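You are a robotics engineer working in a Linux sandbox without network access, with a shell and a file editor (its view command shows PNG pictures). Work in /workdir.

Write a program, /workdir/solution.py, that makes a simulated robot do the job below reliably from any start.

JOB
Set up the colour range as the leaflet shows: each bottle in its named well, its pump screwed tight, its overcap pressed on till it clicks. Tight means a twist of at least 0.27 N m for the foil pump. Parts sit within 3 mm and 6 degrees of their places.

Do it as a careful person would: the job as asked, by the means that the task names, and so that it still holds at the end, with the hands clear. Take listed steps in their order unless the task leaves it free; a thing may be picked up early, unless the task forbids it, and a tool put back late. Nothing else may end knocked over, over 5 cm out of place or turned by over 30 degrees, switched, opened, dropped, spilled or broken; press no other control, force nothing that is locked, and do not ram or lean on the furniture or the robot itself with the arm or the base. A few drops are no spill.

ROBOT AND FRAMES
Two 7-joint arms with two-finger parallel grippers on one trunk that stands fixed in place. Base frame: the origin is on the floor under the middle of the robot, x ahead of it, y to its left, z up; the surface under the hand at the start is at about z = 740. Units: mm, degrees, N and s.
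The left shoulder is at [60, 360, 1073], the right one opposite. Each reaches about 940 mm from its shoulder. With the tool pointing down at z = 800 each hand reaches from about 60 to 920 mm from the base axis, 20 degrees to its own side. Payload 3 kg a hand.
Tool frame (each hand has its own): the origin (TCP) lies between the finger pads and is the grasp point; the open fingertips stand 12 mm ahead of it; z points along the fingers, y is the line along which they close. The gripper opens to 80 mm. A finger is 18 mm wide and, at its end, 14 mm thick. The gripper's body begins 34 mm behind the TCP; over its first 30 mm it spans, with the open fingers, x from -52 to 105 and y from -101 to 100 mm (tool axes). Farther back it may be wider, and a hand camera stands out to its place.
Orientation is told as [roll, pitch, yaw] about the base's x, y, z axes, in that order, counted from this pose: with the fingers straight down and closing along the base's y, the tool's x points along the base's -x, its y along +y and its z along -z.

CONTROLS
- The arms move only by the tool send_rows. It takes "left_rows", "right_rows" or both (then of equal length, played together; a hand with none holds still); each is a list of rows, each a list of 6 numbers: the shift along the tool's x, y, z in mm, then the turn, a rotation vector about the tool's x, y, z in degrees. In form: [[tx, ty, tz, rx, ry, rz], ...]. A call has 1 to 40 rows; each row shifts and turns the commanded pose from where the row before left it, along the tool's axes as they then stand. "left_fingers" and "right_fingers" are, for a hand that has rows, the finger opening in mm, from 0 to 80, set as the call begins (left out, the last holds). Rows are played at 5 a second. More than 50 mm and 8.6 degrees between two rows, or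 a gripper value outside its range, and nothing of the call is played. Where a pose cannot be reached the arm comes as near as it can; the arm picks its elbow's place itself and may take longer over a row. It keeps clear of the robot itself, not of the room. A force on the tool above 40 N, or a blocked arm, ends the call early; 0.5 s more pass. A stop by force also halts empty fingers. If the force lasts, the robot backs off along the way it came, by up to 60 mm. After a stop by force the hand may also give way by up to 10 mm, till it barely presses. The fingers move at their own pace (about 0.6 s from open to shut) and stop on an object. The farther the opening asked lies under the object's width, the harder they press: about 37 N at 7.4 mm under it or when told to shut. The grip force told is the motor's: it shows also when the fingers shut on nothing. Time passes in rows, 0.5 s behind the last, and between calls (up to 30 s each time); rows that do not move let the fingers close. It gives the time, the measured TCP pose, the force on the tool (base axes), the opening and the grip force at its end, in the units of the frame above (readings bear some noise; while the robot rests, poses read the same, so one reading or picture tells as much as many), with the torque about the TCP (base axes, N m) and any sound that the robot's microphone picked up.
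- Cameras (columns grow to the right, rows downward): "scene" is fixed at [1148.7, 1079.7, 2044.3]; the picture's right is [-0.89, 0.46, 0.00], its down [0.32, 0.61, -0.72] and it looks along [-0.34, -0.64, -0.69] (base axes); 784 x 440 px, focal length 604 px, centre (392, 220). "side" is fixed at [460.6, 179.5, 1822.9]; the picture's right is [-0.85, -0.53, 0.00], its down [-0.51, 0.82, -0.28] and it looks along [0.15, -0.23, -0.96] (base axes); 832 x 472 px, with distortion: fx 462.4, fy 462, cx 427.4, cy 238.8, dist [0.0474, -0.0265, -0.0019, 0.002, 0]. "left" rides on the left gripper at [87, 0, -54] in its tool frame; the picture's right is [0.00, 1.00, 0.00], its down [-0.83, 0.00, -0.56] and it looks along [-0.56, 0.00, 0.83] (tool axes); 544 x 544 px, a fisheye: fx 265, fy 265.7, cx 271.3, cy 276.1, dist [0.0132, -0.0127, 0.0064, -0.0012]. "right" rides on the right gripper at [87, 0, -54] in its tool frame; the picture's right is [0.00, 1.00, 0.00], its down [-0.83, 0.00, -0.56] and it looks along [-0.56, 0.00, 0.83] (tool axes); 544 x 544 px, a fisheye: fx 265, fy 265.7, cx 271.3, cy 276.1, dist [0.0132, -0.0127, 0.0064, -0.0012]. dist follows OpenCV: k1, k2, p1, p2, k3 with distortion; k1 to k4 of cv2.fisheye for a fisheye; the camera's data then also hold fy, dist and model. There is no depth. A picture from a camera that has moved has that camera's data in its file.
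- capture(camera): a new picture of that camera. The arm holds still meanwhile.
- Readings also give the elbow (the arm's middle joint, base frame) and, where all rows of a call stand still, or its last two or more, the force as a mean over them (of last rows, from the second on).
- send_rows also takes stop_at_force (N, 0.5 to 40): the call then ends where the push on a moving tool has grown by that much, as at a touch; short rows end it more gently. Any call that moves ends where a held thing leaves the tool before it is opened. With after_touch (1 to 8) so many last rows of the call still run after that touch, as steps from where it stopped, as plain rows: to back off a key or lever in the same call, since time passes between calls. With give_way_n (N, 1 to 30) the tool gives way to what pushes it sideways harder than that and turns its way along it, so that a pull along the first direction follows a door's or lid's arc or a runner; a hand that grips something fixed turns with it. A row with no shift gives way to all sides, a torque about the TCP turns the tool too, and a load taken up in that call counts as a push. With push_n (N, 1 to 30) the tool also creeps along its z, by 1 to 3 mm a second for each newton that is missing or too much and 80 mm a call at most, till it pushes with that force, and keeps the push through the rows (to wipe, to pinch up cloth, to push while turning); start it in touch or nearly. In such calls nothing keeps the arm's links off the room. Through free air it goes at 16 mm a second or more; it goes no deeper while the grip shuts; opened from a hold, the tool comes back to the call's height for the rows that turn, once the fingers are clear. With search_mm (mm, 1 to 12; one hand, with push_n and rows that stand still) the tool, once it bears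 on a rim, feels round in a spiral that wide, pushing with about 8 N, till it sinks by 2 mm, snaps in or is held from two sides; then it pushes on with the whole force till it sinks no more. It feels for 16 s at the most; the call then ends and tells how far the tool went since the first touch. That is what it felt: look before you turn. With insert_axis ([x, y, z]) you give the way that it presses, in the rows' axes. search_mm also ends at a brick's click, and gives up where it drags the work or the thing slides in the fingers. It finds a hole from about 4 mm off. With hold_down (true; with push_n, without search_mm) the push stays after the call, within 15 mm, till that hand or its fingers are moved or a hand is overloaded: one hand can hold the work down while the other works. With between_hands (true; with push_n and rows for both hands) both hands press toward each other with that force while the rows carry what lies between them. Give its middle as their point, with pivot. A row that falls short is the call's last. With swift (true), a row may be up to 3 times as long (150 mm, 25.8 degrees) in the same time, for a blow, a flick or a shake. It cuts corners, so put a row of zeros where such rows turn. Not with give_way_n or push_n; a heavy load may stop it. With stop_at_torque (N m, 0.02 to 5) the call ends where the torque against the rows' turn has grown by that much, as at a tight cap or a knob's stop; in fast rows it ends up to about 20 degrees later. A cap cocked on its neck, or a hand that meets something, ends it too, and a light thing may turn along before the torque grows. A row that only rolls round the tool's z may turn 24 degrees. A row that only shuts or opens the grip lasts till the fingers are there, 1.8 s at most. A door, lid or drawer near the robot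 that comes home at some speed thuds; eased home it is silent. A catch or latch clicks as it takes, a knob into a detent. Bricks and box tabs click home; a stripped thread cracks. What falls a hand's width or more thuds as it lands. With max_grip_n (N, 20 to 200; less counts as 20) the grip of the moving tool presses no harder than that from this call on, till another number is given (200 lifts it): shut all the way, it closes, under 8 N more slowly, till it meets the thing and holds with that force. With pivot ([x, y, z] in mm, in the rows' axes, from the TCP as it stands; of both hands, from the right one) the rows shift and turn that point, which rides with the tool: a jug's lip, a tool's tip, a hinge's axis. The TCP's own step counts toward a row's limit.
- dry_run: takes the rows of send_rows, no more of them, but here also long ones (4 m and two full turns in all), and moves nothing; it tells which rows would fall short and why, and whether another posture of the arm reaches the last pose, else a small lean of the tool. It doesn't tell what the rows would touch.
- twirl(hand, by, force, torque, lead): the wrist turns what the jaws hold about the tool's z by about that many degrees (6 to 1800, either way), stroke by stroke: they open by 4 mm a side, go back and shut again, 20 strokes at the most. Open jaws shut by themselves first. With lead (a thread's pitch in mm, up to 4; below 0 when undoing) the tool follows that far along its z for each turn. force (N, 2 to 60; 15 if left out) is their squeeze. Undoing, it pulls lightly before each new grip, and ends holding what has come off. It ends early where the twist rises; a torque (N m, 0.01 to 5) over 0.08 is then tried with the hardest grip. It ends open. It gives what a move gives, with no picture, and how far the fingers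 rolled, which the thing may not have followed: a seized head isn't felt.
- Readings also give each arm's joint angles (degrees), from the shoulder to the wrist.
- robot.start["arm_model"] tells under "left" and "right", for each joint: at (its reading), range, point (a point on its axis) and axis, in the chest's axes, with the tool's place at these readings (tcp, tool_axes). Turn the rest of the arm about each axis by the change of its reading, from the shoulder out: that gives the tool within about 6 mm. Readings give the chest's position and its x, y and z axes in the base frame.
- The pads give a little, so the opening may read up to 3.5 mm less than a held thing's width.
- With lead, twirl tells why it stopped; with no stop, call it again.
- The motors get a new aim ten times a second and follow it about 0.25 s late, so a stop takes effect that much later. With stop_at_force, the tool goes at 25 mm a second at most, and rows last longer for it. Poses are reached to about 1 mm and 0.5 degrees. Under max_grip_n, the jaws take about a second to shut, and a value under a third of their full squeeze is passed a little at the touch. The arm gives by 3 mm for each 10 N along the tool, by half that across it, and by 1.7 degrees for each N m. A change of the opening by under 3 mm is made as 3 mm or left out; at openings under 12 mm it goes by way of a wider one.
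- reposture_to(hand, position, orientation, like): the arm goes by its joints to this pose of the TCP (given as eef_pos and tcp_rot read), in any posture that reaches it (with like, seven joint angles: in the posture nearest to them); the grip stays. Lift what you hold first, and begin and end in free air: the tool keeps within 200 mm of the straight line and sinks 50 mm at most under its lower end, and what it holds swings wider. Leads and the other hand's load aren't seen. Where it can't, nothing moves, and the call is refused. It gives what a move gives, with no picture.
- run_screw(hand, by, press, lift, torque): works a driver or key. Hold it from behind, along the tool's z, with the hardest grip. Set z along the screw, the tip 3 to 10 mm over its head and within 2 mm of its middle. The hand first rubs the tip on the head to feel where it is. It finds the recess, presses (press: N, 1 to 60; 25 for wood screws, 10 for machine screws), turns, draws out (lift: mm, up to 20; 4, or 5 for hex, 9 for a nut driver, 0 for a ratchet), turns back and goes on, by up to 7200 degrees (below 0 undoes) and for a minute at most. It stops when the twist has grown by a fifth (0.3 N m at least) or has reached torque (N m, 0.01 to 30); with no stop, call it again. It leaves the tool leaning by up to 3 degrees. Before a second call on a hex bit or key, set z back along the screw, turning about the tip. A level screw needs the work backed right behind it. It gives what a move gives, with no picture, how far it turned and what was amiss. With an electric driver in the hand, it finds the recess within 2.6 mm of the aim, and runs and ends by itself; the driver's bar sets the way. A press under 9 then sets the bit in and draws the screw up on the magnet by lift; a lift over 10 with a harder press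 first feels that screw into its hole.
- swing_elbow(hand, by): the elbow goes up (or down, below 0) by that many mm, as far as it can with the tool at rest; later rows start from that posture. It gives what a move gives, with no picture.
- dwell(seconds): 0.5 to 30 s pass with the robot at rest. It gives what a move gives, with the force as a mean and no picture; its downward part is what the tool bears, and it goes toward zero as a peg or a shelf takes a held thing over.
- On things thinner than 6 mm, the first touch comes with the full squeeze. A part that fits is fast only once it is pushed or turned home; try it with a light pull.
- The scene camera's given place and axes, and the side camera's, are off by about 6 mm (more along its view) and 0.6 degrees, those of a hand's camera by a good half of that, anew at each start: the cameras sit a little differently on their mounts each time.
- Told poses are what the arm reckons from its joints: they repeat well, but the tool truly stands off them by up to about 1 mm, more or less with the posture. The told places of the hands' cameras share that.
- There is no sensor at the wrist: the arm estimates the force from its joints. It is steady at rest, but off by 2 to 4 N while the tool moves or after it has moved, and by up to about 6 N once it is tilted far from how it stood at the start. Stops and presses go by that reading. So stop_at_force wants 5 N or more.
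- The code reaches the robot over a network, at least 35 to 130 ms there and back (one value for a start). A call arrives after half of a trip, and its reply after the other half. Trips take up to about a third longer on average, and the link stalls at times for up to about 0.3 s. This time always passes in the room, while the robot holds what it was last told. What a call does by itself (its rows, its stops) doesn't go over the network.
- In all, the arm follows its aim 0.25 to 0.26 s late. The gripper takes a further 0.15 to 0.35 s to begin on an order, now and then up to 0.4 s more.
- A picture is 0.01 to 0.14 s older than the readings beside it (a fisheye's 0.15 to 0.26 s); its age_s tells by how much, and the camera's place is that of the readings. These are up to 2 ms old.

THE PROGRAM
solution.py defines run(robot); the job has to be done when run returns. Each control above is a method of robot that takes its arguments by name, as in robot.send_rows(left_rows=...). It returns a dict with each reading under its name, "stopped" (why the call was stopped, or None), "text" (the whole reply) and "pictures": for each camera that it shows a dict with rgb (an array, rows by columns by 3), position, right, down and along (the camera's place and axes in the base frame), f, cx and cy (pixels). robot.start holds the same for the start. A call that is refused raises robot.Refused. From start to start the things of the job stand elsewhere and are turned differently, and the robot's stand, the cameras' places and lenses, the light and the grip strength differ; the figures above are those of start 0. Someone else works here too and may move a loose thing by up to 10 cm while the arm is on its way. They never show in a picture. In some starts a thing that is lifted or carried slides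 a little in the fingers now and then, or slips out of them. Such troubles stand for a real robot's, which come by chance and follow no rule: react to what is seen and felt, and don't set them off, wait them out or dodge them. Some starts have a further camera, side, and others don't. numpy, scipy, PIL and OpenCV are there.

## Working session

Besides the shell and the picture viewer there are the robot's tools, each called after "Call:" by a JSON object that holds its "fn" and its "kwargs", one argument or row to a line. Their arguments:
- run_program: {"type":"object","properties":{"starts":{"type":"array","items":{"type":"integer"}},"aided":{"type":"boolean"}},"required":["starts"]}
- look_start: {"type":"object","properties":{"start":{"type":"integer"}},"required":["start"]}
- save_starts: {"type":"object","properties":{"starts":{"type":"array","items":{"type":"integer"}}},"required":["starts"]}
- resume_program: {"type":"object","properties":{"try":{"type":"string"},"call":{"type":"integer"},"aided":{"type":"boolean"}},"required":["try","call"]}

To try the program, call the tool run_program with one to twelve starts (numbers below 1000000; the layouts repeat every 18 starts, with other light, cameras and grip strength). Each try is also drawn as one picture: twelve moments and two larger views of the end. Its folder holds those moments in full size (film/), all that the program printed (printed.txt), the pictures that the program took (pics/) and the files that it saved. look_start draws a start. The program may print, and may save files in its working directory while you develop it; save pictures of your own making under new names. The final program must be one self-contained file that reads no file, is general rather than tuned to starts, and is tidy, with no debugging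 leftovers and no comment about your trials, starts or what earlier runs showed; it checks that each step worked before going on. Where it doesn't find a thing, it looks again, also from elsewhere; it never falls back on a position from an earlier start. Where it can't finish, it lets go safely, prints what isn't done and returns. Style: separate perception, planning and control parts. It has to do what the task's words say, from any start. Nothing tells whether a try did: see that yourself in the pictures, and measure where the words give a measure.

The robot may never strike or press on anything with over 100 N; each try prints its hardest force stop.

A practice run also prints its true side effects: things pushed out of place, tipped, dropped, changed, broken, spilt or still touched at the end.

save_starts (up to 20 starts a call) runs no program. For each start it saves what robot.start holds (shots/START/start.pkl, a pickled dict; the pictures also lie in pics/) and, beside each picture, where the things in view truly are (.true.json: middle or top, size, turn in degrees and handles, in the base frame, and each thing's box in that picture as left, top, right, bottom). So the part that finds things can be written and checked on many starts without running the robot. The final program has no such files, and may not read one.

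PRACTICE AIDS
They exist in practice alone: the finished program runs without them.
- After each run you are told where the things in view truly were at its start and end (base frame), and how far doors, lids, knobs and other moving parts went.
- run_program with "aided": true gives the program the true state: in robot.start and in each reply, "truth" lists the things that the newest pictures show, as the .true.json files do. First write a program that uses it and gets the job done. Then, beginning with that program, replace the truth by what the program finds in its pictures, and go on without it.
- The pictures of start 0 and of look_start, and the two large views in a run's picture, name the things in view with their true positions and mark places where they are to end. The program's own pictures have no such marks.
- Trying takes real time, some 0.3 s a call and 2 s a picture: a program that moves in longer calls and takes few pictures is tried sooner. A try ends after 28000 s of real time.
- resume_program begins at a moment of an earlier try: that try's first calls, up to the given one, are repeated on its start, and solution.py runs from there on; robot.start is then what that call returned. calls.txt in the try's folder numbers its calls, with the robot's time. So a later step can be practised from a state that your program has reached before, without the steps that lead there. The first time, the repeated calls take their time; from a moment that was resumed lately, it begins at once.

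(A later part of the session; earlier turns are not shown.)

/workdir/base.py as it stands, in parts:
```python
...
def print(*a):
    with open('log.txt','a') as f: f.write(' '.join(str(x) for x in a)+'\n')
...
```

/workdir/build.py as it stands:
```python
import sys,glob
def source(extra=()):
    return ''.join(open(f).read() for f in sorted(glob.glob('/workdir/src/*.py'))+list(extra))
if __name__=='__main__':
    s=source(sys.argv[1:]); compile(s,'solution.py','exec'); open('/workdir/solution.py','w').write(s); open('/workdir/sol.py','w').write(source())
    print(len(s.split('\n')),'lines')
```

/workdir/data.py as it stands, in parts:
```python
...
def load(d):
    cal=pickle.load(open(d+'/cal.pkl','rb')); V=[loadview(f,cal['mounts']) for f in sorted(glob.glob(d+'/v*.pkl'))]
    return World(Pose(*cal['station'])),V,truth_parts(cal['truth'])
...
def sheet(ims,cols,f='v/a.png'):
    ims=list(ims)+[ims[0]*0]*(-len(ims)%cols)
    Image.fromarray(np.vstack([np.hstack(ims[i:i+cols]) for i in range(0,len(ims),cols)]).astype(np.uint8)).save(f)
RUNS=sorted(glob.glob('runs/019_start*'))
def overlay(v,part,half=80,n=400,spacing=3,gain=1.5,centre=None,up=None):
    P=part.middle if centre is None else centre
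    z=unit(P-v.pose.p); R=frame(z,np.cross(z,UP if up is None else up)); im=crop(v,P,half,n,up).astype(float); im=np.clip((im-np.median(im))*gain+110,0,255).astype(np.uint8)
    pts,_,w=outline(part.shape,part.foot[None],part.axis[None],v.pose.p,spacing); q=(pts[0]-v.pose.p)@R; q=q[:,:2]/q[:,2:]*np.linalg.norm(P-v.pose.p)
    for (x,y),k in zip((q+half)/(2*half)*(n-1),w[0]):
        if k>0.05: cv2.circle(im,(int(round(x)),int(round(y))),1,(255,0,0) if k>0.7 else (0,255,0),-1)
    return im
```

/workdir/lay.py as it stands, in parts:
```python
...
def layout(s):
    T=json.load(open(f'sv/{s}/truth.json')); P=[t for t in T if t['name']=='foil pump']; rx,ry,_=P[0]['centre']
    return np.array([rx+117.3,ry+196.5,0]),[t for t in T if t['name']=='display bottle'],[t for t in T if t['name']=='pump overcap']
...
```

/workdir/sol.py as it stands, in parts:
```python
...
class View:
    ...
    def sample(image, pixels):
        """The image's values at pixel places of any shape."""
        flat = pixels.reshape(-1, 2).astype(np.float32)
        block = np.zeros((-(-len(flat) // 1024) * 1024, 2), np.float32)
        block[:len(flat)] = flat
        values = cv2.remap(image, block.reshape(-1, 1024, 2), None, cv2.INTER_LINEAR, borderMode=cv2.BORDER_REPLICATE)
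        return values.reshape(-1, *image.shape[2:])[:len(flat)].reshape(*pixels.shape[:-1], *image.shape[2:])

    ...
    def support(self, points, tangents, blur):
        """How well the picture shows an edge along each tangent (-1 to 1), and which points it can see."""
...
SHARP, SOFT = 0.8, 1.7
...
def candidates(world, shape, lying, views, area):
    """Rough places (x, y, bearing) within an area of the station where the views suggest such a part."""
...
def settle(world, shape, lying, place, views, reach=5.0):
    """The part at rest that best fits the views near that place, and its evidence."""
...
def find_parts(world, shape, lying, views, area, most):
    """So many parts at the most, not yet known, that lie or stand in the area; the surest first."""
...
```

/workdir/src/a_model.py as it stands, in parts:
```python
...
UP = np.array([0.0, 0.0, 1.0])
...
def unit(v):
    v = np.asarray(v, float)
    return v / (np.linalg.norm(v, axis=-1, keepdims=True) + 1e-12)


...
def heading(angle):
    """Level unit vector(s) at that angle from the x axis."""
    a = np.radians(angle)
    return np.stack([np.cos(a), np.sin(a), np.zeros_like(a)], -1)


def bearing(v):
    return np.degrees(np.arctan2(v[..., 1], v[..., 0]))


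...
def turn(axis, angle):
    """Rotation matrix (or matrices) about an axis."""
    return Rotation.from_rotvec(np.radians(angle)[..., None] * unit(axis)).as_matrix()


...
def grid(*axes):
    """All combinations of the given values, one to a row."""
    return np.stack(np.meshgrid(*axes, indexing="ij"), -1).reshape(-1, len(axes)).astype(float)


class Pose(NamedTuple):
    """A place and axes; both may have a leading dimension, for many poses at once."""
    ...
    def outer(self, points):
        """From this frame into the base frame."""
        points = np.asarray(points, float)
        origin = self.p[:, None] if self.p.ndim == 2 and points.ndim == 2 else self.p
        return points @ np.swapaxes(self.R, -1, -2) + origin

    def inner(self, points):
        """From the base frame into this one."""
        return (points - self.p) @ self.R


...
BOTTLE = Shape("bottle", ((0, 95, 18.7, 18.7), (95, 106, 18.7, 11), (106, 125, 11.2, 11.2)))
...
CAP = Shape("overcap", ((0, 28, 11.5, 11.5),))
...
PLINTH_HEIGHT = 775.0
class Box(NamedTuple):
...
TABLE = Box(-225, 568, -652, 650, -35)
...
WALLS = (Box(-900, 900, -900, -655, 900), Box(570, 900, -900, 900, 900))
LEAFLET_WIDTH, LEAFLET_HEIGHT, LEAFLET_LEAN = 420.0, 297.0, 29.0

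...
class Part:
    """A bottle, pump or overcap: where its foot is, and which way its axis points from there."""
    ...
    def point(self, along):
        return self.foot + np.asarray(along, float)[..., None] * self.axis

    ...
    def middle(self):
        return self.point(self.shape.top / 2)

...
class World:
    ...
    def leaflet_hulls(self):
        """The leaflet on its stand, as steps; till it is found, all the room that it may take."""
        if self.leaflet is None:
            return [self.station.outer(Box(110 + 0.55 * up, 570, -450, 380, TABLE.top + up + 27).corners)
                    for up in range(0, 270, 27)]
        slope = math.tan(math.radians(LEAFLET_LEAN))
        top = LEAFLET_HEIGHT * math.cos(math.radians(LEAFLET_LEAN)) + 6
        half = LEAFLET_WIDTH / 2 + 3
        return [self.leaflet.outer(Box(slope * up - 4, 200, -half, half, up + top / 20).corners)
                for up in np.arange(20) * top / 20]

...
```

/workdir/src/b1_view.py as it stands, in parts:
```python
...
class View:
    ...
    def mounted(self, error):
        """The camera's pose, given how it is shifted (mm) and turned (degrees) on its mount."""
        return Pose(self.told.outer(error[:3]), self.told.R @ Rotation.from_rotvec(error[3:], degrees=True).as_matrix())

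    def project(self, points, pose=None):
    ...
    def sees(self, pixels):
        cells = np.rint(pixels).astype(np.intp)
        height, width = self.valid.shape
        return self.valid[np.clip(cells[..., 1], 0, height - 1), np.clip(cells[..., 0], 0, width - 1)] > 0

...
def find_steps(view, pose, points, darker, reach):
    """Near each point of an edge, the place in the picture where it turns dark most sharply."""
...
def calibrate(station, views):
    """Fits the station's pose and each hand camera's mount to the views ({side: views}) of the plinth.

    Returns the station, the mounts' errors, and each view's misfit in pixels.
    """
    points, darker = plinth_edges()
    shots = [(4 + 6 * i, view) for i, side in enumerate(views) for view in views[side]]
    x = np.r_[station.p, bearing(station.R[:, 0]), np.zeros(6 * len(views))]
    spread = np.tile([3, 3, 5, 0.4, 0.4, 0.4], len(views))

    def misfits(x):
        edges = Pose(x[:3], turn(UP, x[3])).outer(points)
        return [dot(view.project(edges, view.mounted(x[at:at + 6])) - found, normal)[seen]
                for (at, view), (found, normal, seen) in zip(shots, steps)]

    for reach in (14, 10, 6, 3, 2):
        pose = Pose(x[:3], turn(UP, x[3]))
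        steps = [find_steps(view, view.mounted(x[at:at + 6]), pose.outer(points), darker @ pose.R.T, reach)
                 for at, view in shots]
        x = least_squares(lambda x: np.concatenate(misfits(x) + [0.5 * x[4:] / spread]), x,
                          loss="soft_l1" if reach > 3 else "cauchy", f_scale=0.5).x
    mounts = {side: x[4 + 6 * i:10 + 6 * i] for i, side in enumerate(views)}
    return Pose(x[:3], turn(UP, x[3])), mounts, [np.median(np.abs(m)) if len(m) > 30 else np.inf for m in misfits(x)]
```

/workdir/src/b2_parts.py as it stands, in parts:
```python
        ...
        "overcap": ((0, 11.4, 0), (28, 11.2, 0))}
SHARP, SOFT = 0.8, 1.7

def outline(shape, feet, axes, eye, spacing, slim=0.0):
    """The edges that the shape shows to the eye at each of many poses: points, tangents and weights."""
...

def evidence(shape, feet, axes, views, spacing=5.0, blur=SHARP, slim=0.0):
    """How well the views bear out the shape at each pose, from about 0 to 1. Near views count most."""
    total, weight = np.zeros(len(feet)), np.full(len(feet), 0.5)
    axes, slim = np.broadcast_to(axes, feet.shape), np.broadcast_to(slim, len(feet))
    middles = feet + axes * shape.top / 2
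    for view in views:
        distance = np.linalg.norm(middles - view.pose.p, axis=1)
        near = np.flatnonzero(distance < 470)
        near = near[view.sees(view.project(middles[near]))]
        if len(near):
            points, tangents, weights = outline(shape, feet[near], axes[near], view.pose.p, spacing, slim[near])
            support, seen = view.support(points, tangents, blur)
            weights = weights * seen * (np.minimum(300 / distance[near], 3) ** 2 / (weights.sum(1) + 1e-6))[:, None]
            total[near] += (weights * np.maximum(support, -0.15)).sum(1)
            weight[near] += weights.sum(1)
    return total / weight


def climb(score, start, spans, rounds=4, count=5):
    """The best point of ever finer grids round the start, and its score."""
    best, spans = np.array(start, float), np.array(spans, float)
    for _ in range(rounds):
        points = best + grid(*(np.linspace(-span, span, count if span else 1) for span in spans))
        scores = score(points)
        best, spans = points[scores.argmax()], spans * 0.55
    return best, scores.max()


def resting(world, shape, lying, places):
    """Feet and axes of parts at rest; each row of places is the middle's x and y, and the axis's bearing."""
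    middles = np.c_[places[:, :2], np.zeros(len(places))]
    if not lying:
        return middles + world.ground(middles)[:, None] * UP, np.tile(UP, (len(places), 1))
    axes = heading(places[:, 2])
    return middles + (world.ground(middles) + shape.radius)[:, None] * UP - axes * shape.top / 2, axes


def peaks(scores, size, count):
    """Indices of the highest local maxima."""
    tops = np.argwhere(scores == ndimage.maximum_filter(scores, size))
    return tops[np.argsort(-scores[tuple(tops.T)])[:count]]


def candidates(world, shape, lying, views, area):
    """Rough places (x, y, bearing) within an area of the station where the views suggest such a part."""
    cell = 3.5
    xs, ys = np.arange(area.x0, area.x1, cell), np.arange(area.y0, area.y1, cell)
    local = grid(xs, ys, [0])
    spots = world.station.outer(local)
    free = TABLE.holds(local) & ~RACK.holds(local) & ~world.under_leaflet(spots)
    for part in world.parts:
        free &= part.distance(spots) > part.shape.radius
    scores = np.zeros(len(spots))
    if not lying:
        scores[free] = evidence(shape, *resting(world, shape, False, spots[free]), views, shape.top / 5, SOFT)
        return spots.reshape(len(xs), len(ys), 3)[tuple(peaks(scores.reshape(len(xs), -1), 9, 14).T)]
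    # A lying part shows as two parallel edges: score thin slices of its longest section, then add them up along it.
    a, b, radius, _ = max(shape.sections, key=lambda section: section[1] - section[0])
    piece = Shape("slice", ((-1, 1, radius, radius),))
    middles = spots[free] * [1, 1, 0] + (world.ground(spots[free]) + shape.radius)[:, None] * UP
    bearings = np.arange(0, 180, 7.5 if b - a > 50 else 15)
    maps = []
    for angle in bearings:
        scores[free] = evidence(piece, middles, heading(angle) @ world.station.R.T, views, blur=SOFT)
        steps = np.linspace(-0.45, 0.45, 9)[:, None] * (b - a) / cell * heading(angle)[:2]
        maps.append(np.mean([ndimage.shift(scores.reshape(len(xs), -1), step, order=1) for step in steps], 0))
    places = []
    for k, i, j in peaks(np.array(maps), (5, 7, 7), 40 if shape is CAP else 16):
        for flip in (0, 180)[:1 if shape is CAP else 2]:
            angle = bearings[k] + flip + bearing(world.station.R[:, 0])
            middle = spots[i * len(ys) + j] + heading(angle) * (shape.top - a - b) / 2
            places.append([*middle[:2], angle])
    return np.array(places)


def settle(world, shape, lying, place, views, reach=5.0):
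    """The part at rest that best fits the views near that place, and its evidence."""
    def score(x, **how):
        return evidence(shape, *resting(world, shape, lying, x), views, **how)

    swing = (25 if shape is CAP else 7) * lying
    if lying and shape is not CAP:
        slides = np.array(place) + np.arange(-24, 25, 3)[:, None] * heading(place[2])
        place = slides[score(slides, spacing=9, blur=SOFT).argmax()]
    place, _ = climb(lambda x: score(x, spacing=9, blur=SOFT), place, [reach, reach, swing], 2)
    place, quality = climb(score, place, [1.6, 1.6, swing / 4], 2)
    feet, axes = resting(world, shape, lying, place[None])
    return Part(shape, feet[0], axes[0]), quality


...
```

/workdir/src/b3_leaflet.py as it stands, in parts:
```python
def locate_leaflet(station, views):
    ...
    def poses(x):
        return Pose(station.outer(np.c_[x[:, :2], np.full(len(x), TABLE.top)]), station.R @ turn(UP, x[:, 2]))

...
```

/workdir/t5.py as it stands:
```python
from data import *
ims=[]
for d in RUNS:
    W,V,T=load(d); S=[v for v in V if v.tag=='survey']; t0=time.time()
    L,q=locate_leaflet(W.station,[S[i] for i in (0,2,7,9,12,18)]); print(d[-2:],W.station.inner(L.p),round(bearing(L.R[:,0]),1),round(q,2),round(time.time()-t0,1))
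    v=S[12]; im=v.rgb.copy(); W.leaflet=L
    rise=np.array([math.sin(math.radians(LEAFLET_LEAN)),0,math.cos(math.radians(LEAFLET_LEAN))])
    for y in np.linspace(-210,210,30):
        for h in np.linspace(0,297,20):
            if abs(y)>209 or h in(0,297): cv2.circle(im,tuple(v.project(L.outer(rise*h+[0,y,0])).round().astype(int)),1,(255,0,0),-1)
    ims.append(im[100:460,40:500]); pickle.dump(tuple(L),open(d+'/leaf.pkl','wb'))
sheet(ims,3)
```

View /workdir/v/a.png

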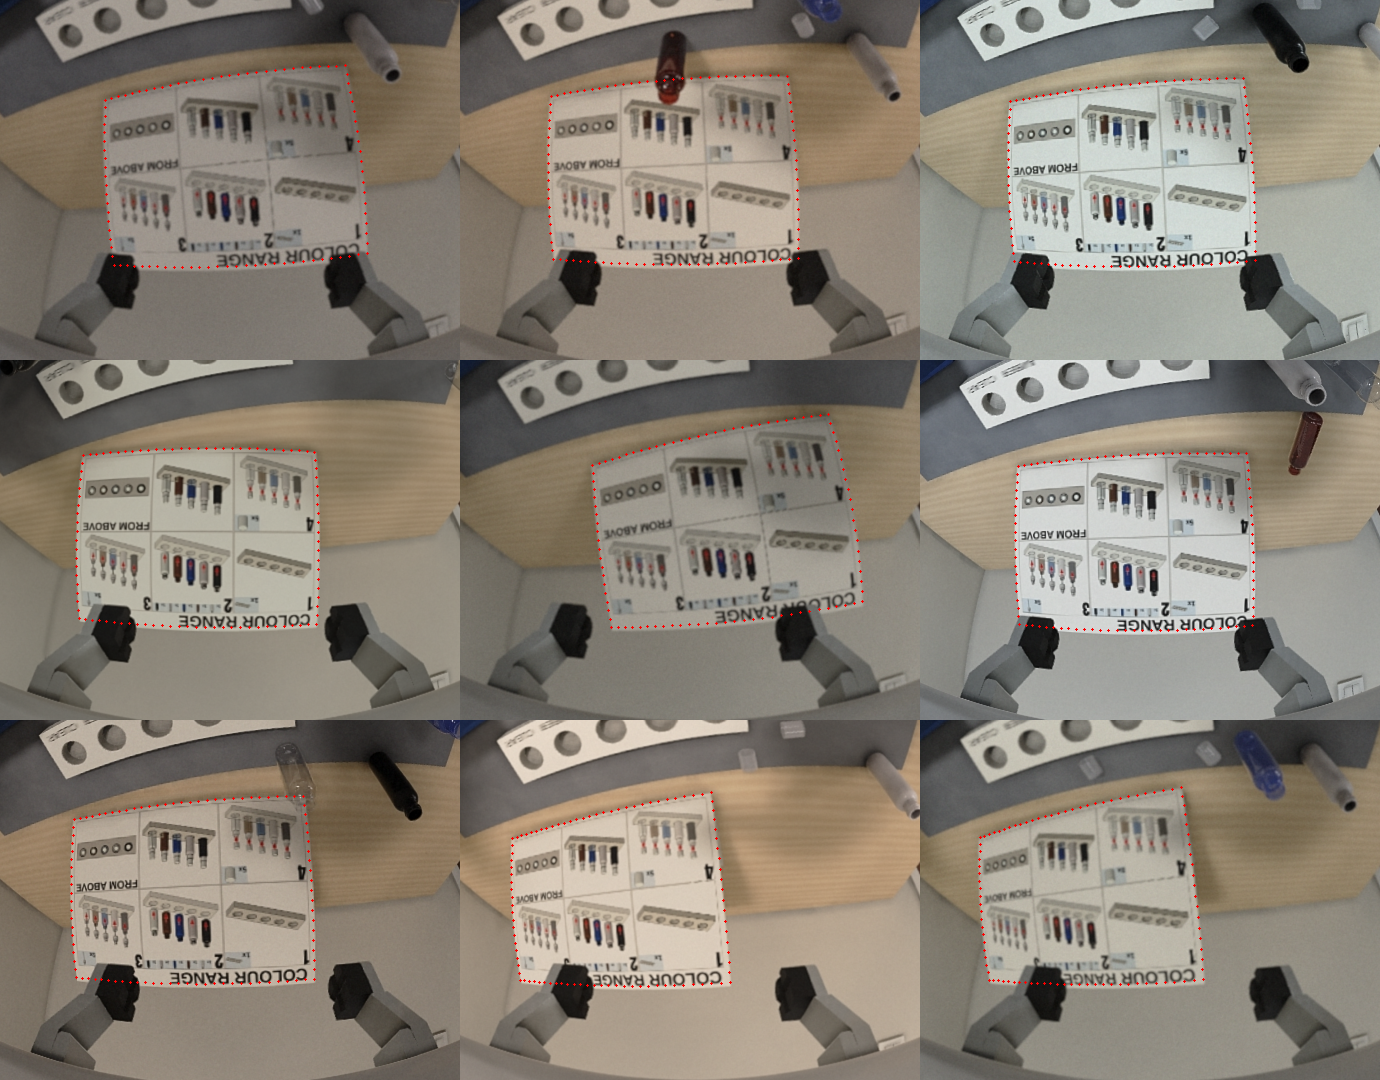

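```bash
cd /workdir && cat > t6.py <<'E'
from data import *
from scipy.optimize import minimize
for d in RUNS[:9:2]:
    W,V,T=load(d); S=[v for v in V if v.tag=='survey']; L=Pose(*pickle.load(open(d+'/leaf.pkl','rb')))
    def sc(x):
        lean,H,Wd,z0=x[3:]; rise=np.array([math.sin(math.radians(lean)),0,math.cos(math.radians(lean))]); sw=np.array([0,1.,0])
        w,h=np.linspace(-.46,.46,20)*Wd,np.linspace(.05,.95,20)*H
        P=np.vstack([np.outer(w,sw)+u*rise for u in(0,H)]+[np.outer(h,rise)+s*Wd/2*sw for s in(1,-1)]); Tn=np.vstack([np.tile(sw,(40,1)),np.tile(rise,(40,1))])
        at=Pose(L.p+[x[0],x[1],z0],L.R@turn(UP,x[2])); r=[v.support(at.outer(P),Tn@at.R.T,SOFT) for v in S]
        return -sum((s.clip(0)*k).sum() for s,k in r)/sum(k.sum() for s,k in r)
    r=min((minimize(sc,[0,0,0,l,H,420,0],method='Powell') for l in(26,29,32) for H in (297,305,312)),key=lambda r:r.fun); print(r.x,round(r.fun,2))
E
python t6.py; cat > t7.py <<'E'
from data import *
AREA=Box(-225,330,-200,640,0)
def rep(found,T,shape):
    o=[]
    for p,q in found:
        t=min((t for t in T if t.shape is shape),key=lambda t:np.linalg.norm(t.middle-p.middle)); e=np.linalg.norm(t.middle-p.middle)
        o.append(f"{q:.2f}"+(f"({e:.1f})" if e<5 else f"X{W.station.inner(p.middle)[:2].round()}"))
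    return ' '.join(o)
for d in RUNS:
    W,V,T=load(d); S=[v for v in V if v.tag=='survey']; W.leaflet=Pose(*pickle.load(open(d+'/leaf.pkl','rb')))
    for shape,lying,thr in ((BOTTLE,False,.2),(BOTTLE,True,.2),(CAP,True,.25)):
        t0=time.time(); F=find_parts(W,shape,lying,S,AREA,2 if shape is BOTTLE and lying else 7)
        print(d[-2:],shape.name,lying,rep(F,T,shape),'t',round(time.time()-t0,1)); W.loose+=[p for p,q in F if q>thr]
E
python t7.py
```

```text
[ -3.2   0.   -0.   29.8 300.9 421.    5.2] -0.72
[ -3.1   0.2   0.1  29.9 301.4 420.2   5.6] -0.75
[ -3.2   0.7  -0.2  30.  301.1 421.2   5.6] -0.71
[ -3.9   2.2   0.   30.  301.6 420.2   5.6] -0.73
[ -2.1   0.2   0.   29.9 302.1 421.9   4.7] -0.72
18 bottle False 0.43(1.4) 0.41(0.9) 0.38(0.9) 0.38(1.1) 0.29(1.0) 0.19X[ -1. 128.] 0.17X[-1. 64.] t 2.4
18 bottle True 0.28X[123. -54.] 0.27X[161.  45.] t 6.9
18 overcap True 0.53(0.9) 0.50(0.9) 0.48(0.9) 0.47(0.8) 0.19X[120.  61.] 0.18X[ 119. -150.] 0.17X[-41.   6.] t 3.6
19 bottle False 0.43(1.9) 0.41(0.3) 0.41(1.3) 0.37(0.7) 0.19X[ -1. 128.] 0.18X[-1. 65.] 0.17X[127.  69.] t 2.5
19 bottle True 0.36(1.3) 0.30X[123. 128.] t 6.6
19 overcap True 0.51(0.2) 0.49(0.5) 0.42(0.2) 0.39(0.7) 0.29(1.9) 0.21X[ 119. -155.] 0.20X[119. -57.] t 3.6
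20 bottle False 0.54(1.5) 0.48(1.5) 0.41(1.4) 0.39(1.5) 0.37(1.1) 0.18X[ -2. 128.] 0.17X[-1.  1.] t 2.5
20 bottle True 0.31X[123.  32.] 0.24X[-68. -39.] t 6.7
20 overcap True 0.49(1.3) 0.48(1.9) 0.43(1.2) 0.42(1.2) 0.22X[ 119. -118.] 0.16X[-42.   6.] 0.16X[ -42. -115.] t 3.6
21 bottle False 0.45(0.9) 0.41(0.7) 0.40(1.1) 0.39(1.8) 0.32(0.9) 0.18X[-176.  400.] 0.17X[ -1. -63.] t 2.4
21 bottle True 0.31X[123. -47.] 0.27X[124. 248.] t 7.5
21 overcap True 0.56(0.9) 0.51(0.9) 0.50(1.1) 0.49(0.9) 0.46(1.3) 0.21X[ 119. -163.] 0.19X[190. 106.] t 3.9
22 bottle False 0.43(0.6) 0.43(0.5) 0.37(0.3) 0.31(0.8) 0.22X[-1.  0.] 0.19X[-1. 64.] 0.18X[ -1. -63.] t 2.4
22 bottle True 0.51(0.9) 0.30X[123.  35.] t 6.6
22 overcap True 0.53(0.3) 0.48(0.8) 0.45(0.2) 0.45(0.2) 0.40(0.6) 0.22X[119. 238.] 0.19X[140. 204.] t 3.7
23 bottle False 0.53(1.1) 0.40(1.1) 0.38(1.0) 0.31(1.4) 0.18X[-1.  0.] 0.16X[ -1. 128.] 0.16X[ -1. -63.] t 2.5
23 bottle True 0.39(2.7) 0.30X[123. -57.] t 6.8
23 overcap True 0.49(1.0) 0.42(1.1) 0.41(1.0) 0.36(1.0) 0.35(1.0) 0.19X[185. 141.] 0.18X[119. 268.] t 3.7
24 bottle False 0.53(0.8) 0.47(1.0) 0.41(1.0) 0.30(2.0) 0.30(1.3) 0.18X[-2. -0.] 0.18X[-173.  325.] t 2.3
24 bottle True 0.30X[123.  81.] 0.25X[123. -67.] t 7.2
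24 overcap True 0.50(0.7) 0.49(0.7) 0.49(0.7) 0.43(1.0) 0.37(0.7) 0.21X[ 119. -166.] 0.21X[-201.  425.] t 3.7
25 bottle False 0.43(2.1) 0.43(2.1) 0.41(2.1) 0.41(2.4) 0.29(2.2) 0.21X[-1.  0.] 0.18X[-1. 64.] t 2.6
25 bottle True 0.34X[ 123. -111.] 0.27X[124. 237.] t 7.2
25 overcap True 0.56(2.1) 0.53(2.1) 0.46(2.1) 0.41(2.1) 0.39(2.1) 0.19X[119.   6.] 0.17X[-42.  74.] t 4.0
26 bottle False 0.44(1.2) 0.42(1.5) 0.40(1.1) 0.33(1.2) 0.31(1.3) 0.22X[-1.  1.] 0.19X[ -1. -63.] t 2.5
26 bottle True 0.31X[ 122. -125.] 0.25X[124.  55.] t 7.3
26 overcap True 0.50(1.2) 0.50(1.3) 0.49(1.1) 0.44(1.2) 0.37(1.2) 0.17X[ 71. 184.] 0.16X[-42.   6.] t 4.0
```

```bash
cd /workdir && python - <<'E'
s=open('src/b2_parts.py').read()
a=s.index('def evidence('); b=s.index('def climb(')
s=s[:a]+'''def supports(shape, feet, axes, views, spacing=5.0, blur=SHARP, slim=0.0):
    """For each pose and each point of the outline: how well the views bear it out, and how much they weigh."""
    axes, slim = np.broadcast_to(axes, feet.shape), np.broadcast_to(slim, len(feet))
    middles = feet + axes * shape.top / 2
    count = outline(shape, feet[:1], axes[:1], np.zeros(3), spacing)[2].shape[1]
    total, weight = np.zeros((len(feet), count)), np.full((len(feet), count), 0.3)
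    for view in views:
        distance = np.linalg.norm(middles - view.pose.p, axis=1)
        near = np.flatnonzero(distance < 470)
        near = near[view.sees(view.project(middles[near]))]
        if len(near):
            points, tangents, weights = outline(shape, feet[near], axes[near], view.pose.p, spacing, slim[near])
            support, seen = view.support(points, tangents, blur)
            weights = weights * seen * np.minimum(300 / distance[near, None], 3) ** 2
            total[near] += weights * np.maximum(support, -0.15)
            weight[near] += weights
    return total / weight, weight


def evidence(*arguments, **options):
    """How well the views bear out a shape at each pose, from about 0 to 1."""
    support, weight = supports(*arguments, **options)
    return (support * weight).sum(1) / weight.sum(1)


def certainty(part, views):
    """The evidence along the weaker half of a part's outline, which a stray edge or two cannot fake."""
    support, weight = (values[0] for values in supports(part.shape, part.foot[None], part.axis, views, 3.0, MEDIUM, 0.4))
    order = np.argsort(support)
    weaker = order[np.cumsum(weight[order]) <= 0.6 * weight.sum()]
    return np.average(support[weaker], weights=weight[weaker])


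'''+s[b:]
s=s.replace("SHARP, SOFT = 0.8, 1.7","SHARP, MEDIUM, SOFT = 0.8, 1.1, 1.7")
s=s.replace('''    scores = np.zeros(len(spots))
    if not lying:
        scores[free]''','''    if not lying:
        scores = np.zeros(len(spots))
        scores[free]''')
s=s.replace('''    maps = []
    for angle in bearings:
        scores[free] = evidence(piece, middles, heading(angle) @ world.station.R.T, views, blur=SOFT)
        steps = np.linspace(-0.45, 0.45, 9)[:, None] * (b - a) / cell * heading(angle)[:2]
        maps.append(np.mean([ndimage.shift(scores.reshape(len(xs), -1), step, order=1) for step in steps], 0))
''','''    maps, sides = [], np.zeros((len(spots), 2), np.float32)
    for angle in bearings:
        sides[free] = supports(piece, middles, heading(angle) @ world.station.R.T, views, blur=SOFT)[0]
        steps = np.linspace(-0.45, 0.45, 21)[:, None] * (b - a) / cell * heading(angle)[:2]
        kernel = np.histogram2d(*steps.T, bins=[np.arange(-15.5, 16)] * 2)[0] / len(steps)
        maps.append(cv2.filter2D(sides.reshape(len(xs), len(ys), 2), -1, kernel).min(-1))
''')
s=s.replace('''    place, quality = climb(score, place, [1.6, 1.6, swing / 4], 2)
    feet, axes = resting(world, shape, lying, place[None])
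    return Part(shape, feet[0], axes[0]), quality
''','''    place, _ = climb(lambda x: score(x, blur=MEDIUM, slim=0.4), place, [1.6, 1.6, swing / 4], 2)
    feet, axes = resting(world, shape, lying, place[None])
    part = Part(shape, feet[0], axes[0])
    return part, certainty(part, views)
''')
open('src/b2_parts.py','w').write(s)
s=open('src/a_model.py').read()
s=s.replace("LEAFLET_WIDTH, LEAFLET_HEIGHT, LEAFLET_LEAN = 420.0, 297.0, 29.0","LEAFLET_WIDTH, LEAFLET_HEIGHT, LEAFLET_LEAN, LEAFLET_LEDGE = 421.0, 301.0, 30.0, 5.5")
s=s.replace("top = LEAFLET_HEIGHT * math.cos(math.radians(LEAFLET_LEAN)) + 6","top = LEAFLET_HEIGHT * math.cos(math.radians(LEAFLET_LEAN)) + 2")
open('src/a_model.py','w').write(s)
s=open('src/b3_leaflet.py').read()
s=s.replace("np.full(len(x), TABLE.top)","np.full(len(x), TABLE.top + LEAFLET_LEDGE)")
open('src/b3_leaflet.py','w').write(s)
s=open('src/b1_view.py').read()
a=s.index('    for reach in (14'); b=s.index('    mounts = {side')
s=s[:a]+'''    for reach in (14, 10, 6, 3, 2, 2):
        pose = Pose(x[:3], turn(UP, x[3]))
        steps = [find_steps(view, view.mounted(x[at:at + 6]), pose.outer(points), darker @ pose.R.T, reach)
                 for at, view in shots]
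        # The views tell the height only weakly: where they agree with the table's known height, it is kept.
        free = np.ones(len(x))
        if reach <= 2 and abs(x[2] - PLINTH_HEIGHT) < 4:
            x[2], free[2] = PLINTH_HEIGHT, 0
        x = x + free * least_squares(
            lambda step: np.concatenate(misfits(x + free * step) + [0.5 * (x + step)[4:] / spread]), 0 * x,
            loss="soft_l1" if reach > 3 else "cauchy", f_scale=0.5).x
'''+s[b:]
open('src/b1_view.py','w').write(s)
E
python build.py && cat > t8.py <<'E'
from data import *
from lay import layout
for d in RUNS:
    W,V,T=load(d); t0=time.time(); cal=pickle.load(open(d+'/cal.pkl','rb'))
    st,m,mis=calibrate(Pose(W.station.p+[4,-5,0],turn(UP,1.5)),{'right':V[:5],'left':V[7:12]}); print(d[-2:],st.p-layout(int(d[-2:])%18)[0],round(bearing(st.R[:,0]),2),m['left']-cal['mounts']['left'],np.round(np.mean(mis),2),round(time.time()-t0,1))
    cal['station']=tuple(st); cal['mounts']=m; pickle.dump(cal,open(d+'/cal.pkl','wb'))
E
python t8.py; python t5.py; sed -i 's/(BOTTLE,False,.2),(BOTTLE,True,.2),(CAP,True,.25)/(BOTTLE,False,.12),(BOTTLE,True,.12),(CAP,True,.12)/' t7.py; python t7.py
```

```text
1083 lines
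18 [  1.   -0.1 775. ] 0.02 [-0.  -0.4  0.6  0.   0.   0. ] 0.2 0.6
19 [  0.7  -0.5 775. ] -0.02 [ 0.  -0.1  0.1  0.  -0.   0. ] 0.18 0.6
20 [  0.1   0.1 775. ] 0.09 [ 0.   0.4 -0.5 -0.  -0.  -0. ] 0.25 0.5
21 [  0.3   0.  775. ] 0.06 [ 0.1 -0.2  0.6  0.  -0.   0. ] 0.18 0.6
22 [  0.7  -0.4 775. ] 0.01 [-0.1  0.  -0.2 -0.   0.  -0. ] 0.19 0.6
23 [  0.6  -0.8 775. ] 0.01 [-0.  -0.5  0.7  0.  -0.   0. ] 0.19 0.5
24 [  1.1  -0.2 775. ] 0.01 [-0.   0.3 -0.4 -0.   0.  -0. ] 0.24 0.6
25 [  0.4  -0.3 775. ] -0.02 [ 0.1 -1.   1.8  0.1 -0.   0. ] 0.21 0.6
26 [  0.7  -0.7 775. ] 0.12 [-0.1 -0.4  1.   0.   0.  -0. ] 0.19 0.6
18 [150.6  46.6 -29.5] -0.2 0.54 1.7
19 [155.   17.1 -29.5] -4.9 0.52 1.7
20 [161.9   8.3 -29.5] -4.1 0.57 1.7
21 [171.7   1.5 -29.5] -10.9 0.58 1.7
22 [152.5  90.6 -29.5] 6.3 0.54 1.7
23 [170.6  24.5 -29.5] -6.5 0.53 1.8
24 [152.7 -24.9 -29.5] -5.4 0.54 1.8
25 [ 152.3 -104.   -29.5] 1.4 0.57 1.7
26 [150.  -93.7 -29.5] 2.6 0.55 1.7
18 bottle False 0.45(0.2) 0.38(0.3) 0.36(0.7) 0.31(0.7) 0.24(0.4) 0.07X[-89. -49.] 0.07X[ -65. -177.] t 2.7
18 bottle True 0.09X[ 72. -95.] 0.09X[-153.  512.] t 6.8
18 overcap True 0.45(0.4) 0.42(0.4) 0.40(0.1) 0.36(0.5) 0.23(0.9) 0.03X[-43. 152.] 0.02X[-65. 123.] t 3.9
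19 bottle False 0.42(1.2) 0.40(0.5) 0.40(1.3) 0.31(0.8) 0.08X[127.  69.] 0.08X[108.  48.] 0.08X[-135.   87.] t 2.7
19 bottle True 0.28(1.2) 0.14X[123. 128.] t 6.6
19 overcap True 0.42(0.2) 0.40(0.5) 0.32(0.4) 0.28(0.5) 0.23(2.0) 0.06X[302. 247.] 0.05X[165. 384.] t 3.8
20 bottle False 0.56(1.5) 0.51(1.2) 0.37(0.9) 0.34(1.1) 0.28(1.5) 0.07X[ -66. -193.] 0.06X[-78. 341.] t 2.7
20 bottle True 0.13X[123. -14.] 0.09X[123. 151.] t 7.2
20 overcap True 0.41(1.5) 0.39(1.7) 0.34(0.9) 0.32(1.1) 0.01X[ -16. -149.] 0.01X[-43.  74.] 0.00X[-43. 119.] t 4.1
21 bottle False 0.43(0.4) 0.39(0.8) 0.35(1.2) 0.23(0.6) 0.22(0.5) 0.09X[-193.  178.] 0.07X[-183.  332.] t 2.6
21 bottle True 0.12X[-153.  508.] 0.11X[195. 133.] t 7.1
21 overcap True 0.45(0.7) 0.40(0.7) 0.37(1.2) 0.37(1.1) 0.36(1.1) 0.00X[-43.  65.] -0.01X[-202.   57.] t 3.9
22 bottle False 0.45(0.5) 0.42(0.5) 0.35(0.8) 0.24(1.3) 0.11X[-128.  144.] 0.07X[-198.  119.] 0.06X[-99.  79.] t 2.7
22 bottle True 0.41(1.1) 0.10X[122.  80.] t 7.1
22 overcap True 0.46(0.3) 0.38(0.1) 0.36(0.8) 0.36(0.2) 0.30(0.6) 0.04X[-43.   7.] 0.03X[-127.  462.] t 3.7
23 bottle False 0.41(0.9) 0.41(0.5) 0.38(0.6) 0.24(0.1) 0.10X[-131.  -35.] 0.05X[ -67. -194.] 0.03X[-24. 279.] t 2.7
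23 bottle True 0.43(1.9) 0.11X[189. 157.] t 7.0
23 overcap True 0.39(0.5) 0.32(0.2) 0.32(0.4) 0.26(0.3) 0.22(0.5) 0.01X[-42.  74.] 0.00X[-43. 127.] t 3.8
24 bottle False 0.54(0.6) 0.50(0.9) 0.42(0.9) 0.23(1.3) 0.18(1.0) 0.10X[-172.  327.] 0.06X[-171.  410.] t 2.5
24 bottle True 0.12X[123.  64.] 0.08X[ 72. -54.] t 7.2
24 overcap True 0.41(0.4) 0.40(0.3) 0.39(0.3) 0.34(0.8) 0.25(0.3) 0.05X[170. 349.] 0.03X[119. 615.] t 3.8
25 bottle False 0.42(0.1) 0.39(0.6) 0.38(0.3) 0.34(0.6) 0.21(0.6) 0.09X[-109.  129.] 0.07X[-89. 165.] t 2.7
25 bottle True 0.16X[ 122. -112.] 0.12X[-153.  509.] t 7.0
25 overcap True 0.46(0.3) 0.43(0.5) 0.31(0.8) 0.31(0.3) 0.28(0.6) 0.04X[-42.  74.] 0.04X[-72. 150.] t 3.9
26 bottle False 0.44(0.4) 0.41(1.9) 0.31(0.4) 0.27(0.4) 0.25(0.5) 0.08X[-184.  460.] 0.08X[ 59. 291.] t 2.6
26 bottle True 0.15X[ 123. -157.] 0.09X[ 62. -60.] t 7.2
26 overcap True 0.43(0.7) 0.38(0.5) 0.37(0.5) 0.33(0.9) 0.27(0.6) 0.05X[ 71. 184.] 0.02X[140. 363.] t 3.9
```

```bash
cd /workdir && cat > t9.py <<'E'
from data import *
AREA=Box(-225,330,-200,640,0)
d='runs/019_start20'
W,V,T=load(d); S=[v for v in V if v.tag=='survey']; W.leaflet=Pose(*pickle.load(open(d+'/leaf.pkl','rb'))); W.loose=[t for t in T if t.shape is BOTTLE]
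C=candidates(W,CAP,True,S,AREA)
for t in T:
    if t.shape is CAP:
        dd=np.linalg.norm(C[:,:2]-t.middle[:2],axis=1); p,q=settle(W,CAP,True,[*t.middle[:2],bearing(t.axis)],S); print(W.station.inner(t.middle),dd.argmin(),dd.min().round(1),round(q,2),p.middle-t.middle)
print(W.station.inner(np.c_[C[:,:2],C[:,2]*0])[:,:2].round().astype(int).tolist())
sheet([overlay(v,T[14],35,200) for v in S if v.sees(v.project(T[14].middle))],7)
E
python t9.py
```

```text
[-119.2  163.6  -13.5] 4 0.9 0.34 [-0.9  0.4  0. ]
[ 30.1 298.4 -13.5] 5 3.7 0.4 [-1.6  0.6  0. ]
[ 70.8 154.3 -13.5] 2 3.3 0.41 [-1.   0.9  0. ]
[-134.   264.6  -13.5] 6 0.9 0.32 [-1.   0.4  0. ]
[-207.   273.7  -13.5] 0 70.0 0.2 [-2.1  0.8  0. ]
[[-138, 266], [121, -46], [69, 157], [118, -112], [-120, 164], [27, 301], [-134, 266], [153, 0], [164, 143], [146, -109], [146, -88], [142, -162], [157, 38], [167, 119], [-57, -29], [167, 188], [-53, -64], [129, 164], [125, 70], [-46, 70], [-53, 112], [-57, -99], [94, 206], [-53, 143], [27, -71], [-54, -123], [-53, 48], [132, 202], [27, 73], [142, 94], [27, -8], [27, 10], [93, 360], [-4, -183], [-12, -154], [-106, -158], [-110, -158], [-5, 154], [118, 605], [20, 140]]
```

View /workdir/v/a.png

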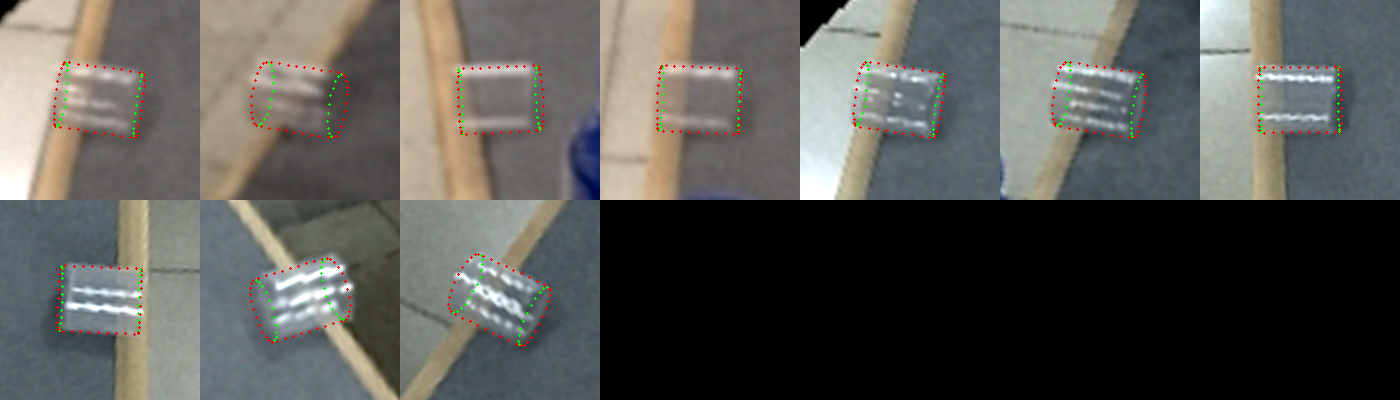

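```bash
cd /workdir && python - <<'E'
s=open('src/b2_parts.py').read()
a=s.index('    places = []\n'); b=s.index('def settle(')
s=s[:a]+'''    k, i, j = peaks(np.array(maps), (3, 5, 5), 400).T
    flips, slides = grid((0, 180), np.linspace(-0.3, 0.3, 9) * (b - a) + (shape.top - a - b) / 2).T
    angles = bearings[k, None] + flips + bearing(world.station.R[:, 0])
    places = np.dstack([(spots[i * len(ys) + j, None] + heading(angles) * slides[:, None])[..., :2], angles])
    scores = evidence(shape, *resting(world, shape, True, places.reshape(-1, 3)), views, 9, SOFT).reshape(len(k), -1)
    places, chosen = places[np.arange(len(k)), scores.argmax(1)], []
    for place in places[np.argsort(-scores.max(1))]:
        if sum(np.linalg.norm(place[:2] - other[:2]) < 15 for other in chosen) < 2:
            chosen.append(place)
    return chosen[:24]


'''+s[b:]
a=s.index('    if lying and shape is not CAP:'); b=s.index('    place, _ = climb(lambda x: score(x, spacing=9')
s=s[:a]+s[b:]
open('src/b2_parts.py','w').write(s)
E
python build.py; python t7.py | grep -v False; cat > t10.py <<'E'
from data import *
for d in RUNS:
    W,V,T=load(d); S=[v for v in V if v.tag=='survey']
    white=np.median(np.concatenate([v.sample(v.rgb,px)[v.sees(px)] for v in S for px in [v.project(W.station.outer(grid([26],np.linspace(-150,150,11),[0])))]]),0)
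    o=[]
    for p in T[:5]:
        if p.lying:
            p,_=settle(W,BOTTLE,True,[*p.middle[:2],bearing(p.axis)],S)
        ins=[];diffs=[]
        for v in S:
            if np.linalg.norm(v.pose.p-p.middle)>470: continue
            side=unit(np.cross(p.axis,p.middle-v.pose.p)); s=np.linspace(15,85,8)
            P=p.point(s)[:,None]+side*np.array([-25,-9,-4,4,9,25])[:,None]; px=v.project(P); ok=v.sees(px).all(1); c=v.sample(v.rgb,px)[ok].astype(float)
            ins.append(c[:,1:5].reshape(-1,3)); diffs.append(np.minimum(np.abs(np.log((c[:,1]+10)/(c[:,0]+10))).max(1),np.abs(np.log((c[:,4]+10)/(c[:,5]+10))).max(1)))
        m=np.median(np.concatenate(ins),0)/white; o.append(f"{(m*100).round().astype(int)} d{np.median(np.concatenate(diffs)):.2f}")
    print(d[-2:],white,' | '.join(o))
E
python t10.py
```

```text
1083 lines
18 bottle True 0.09X[ 72. -95.] 0.09X[142. 180.] t 6.6
18 overcap True 0.45(0.4) 0.42(0.4) 0.40(0.2) 0.36(0.5) 0.22(0.9) 0.11X[ -4. 126.] 0.10X[  -6. -125.] t 3.5
19 bottle True 0.29(1.4) 0.14X[123. 128.] t 6.4
19 overcap True 0.42(0.2) 0.40(0.1) 0.32(0.5) 0.28(0.5) 0.23(2.1) 0.10X[-6. 66.] 0.09X[ -5. 127.] t 3.3
20 bottle True 0.13X[123. -14.] 0.10X[70. 99.] t 6.7
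20 overcap True 0.40(1.7) 0.40(1.7) 0.34(0.9) 0.32(0.7) 0.20(2.2) 0.10X[ -5. 126.] 0.10X[-5. 64.] t 3.5
21 bottle True 0.12X[-153.  508.] 0.11X[195. 133.] t 6.5
21 overcap True 0.45(0.7) 0.40(0.7) 0.38(1.0) 0.38(1.1) 0.36(1.1) 0.10X[ -5. -56.] 0.10X[-4. 67.] t 3.7
22 bottle True 0.41(1.1) 0.10X[122.   8.] t 6.3
22 overcap True 0.46(0.3) 0.38(0.1) 0.36(0.1) 0.36(0.6) 0.31(0.6) 0.10X[ -5. 127.] 0.09X[ 251. -110.] t 3.5
23 bottle True 0.43(1.9) 0.11X[-154.  513.] t 6.3
23 overcap True 0.40(0.5) 0.32(0.7) 0.32(0.5) 0.26(0.3) 0.22(0.5) 0.09X[ -5. 126.] 0.09X[-6. 64.] t 3.6
24 bottle True 0.13X[123.  80.] 0.08X[ 72. -96.] t 6.4
24 overcap True 0.41(0.4) 0.40(0.3) 0.39(0.5) 0.34(0.8) 0.25(0.2) 0.10X[ -5. 127.] 0.09X[-5. 64.] t 3.5
25 bottle True 0.16X[ 122. -130.] 0.12X[-153.  509.] t 6.5
25 overcap True 0.47(0.3) 0.44(0.3) 0.31(0.8) 0.31(0.6) 0.28(0.5) 0.09X[-4. 67.] 0.09X[ -5. 126.] t 3.4
26 bottle True 0.15X[ 123. -157.] 0.09X[ 62. -60.] t 6.8
26 overcap True 0.43(0.4) 0.38(0.7) 0.38(0.7) 0.33(0.8) 0.27(0.8) 0.11X[ -6. -57.] 0.11X[-6.  5.] t 3.6
18 [161. 152. 142.] [7 7 6] d0.96 | [69 68 72] d0.21 | [24 28 51] d0.48 | [17 11 11] d0.95 | [37 38 41] d0.17
19 [178.5 169.  155. ] [9 9 8] d1.19 | [76 73 76] d0.19 | [26 30 51] d0.35 | [24 13 13] d1.00 | [76 69 63] d0.13
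20 [197. 201. 195.] [8 8 8] d1.51 | [76 77 80] d0.25 | [31 36 55] d0.49 | [17 11 12] d1.20 | [60 61 61] d0.15
21 [173. 168. 154.] [10  9  8] d0.44 | [77 76 80] d0.26 | [35 39 58] d0.45 | [20 13 13] d1.02 | [68 64 58] d0.15
22 [166. 162. 152.] [8 8 9] d1.13 | [104 103 109] d0.45 | [23 27 51] d0.56 | [18 12 12] d0.78 | [49 49 53] d0.17
23 [196. 199. 198.] [8 9 9] d1.18 | [61 60 62] d0.40 | [26 33 56] d0.39 | [30 18 16] d1.13 | [39 41 43] d0.11
24 [177. 165. 152.] [6 5 5] d1.68 | [57 55 55] d0.15 | [19 22 45] d0.53 | [16 10 11] d1.12 | [57 53 47] d0.15
25 [213. 207. 192.] [11 10 10] d0.92 | [79 74 75] d0.19 | [27 31 53] d0.58 | [21 14 14] d0.77 | [65 58 53] d0.16
26 [181. 176. 163.] [8 8 8] d1.20 | [65 64 67] d0.24 | [23 26 45] d0.48 | [32 20 17] d0.88 | [40 41 44] d0.12
```

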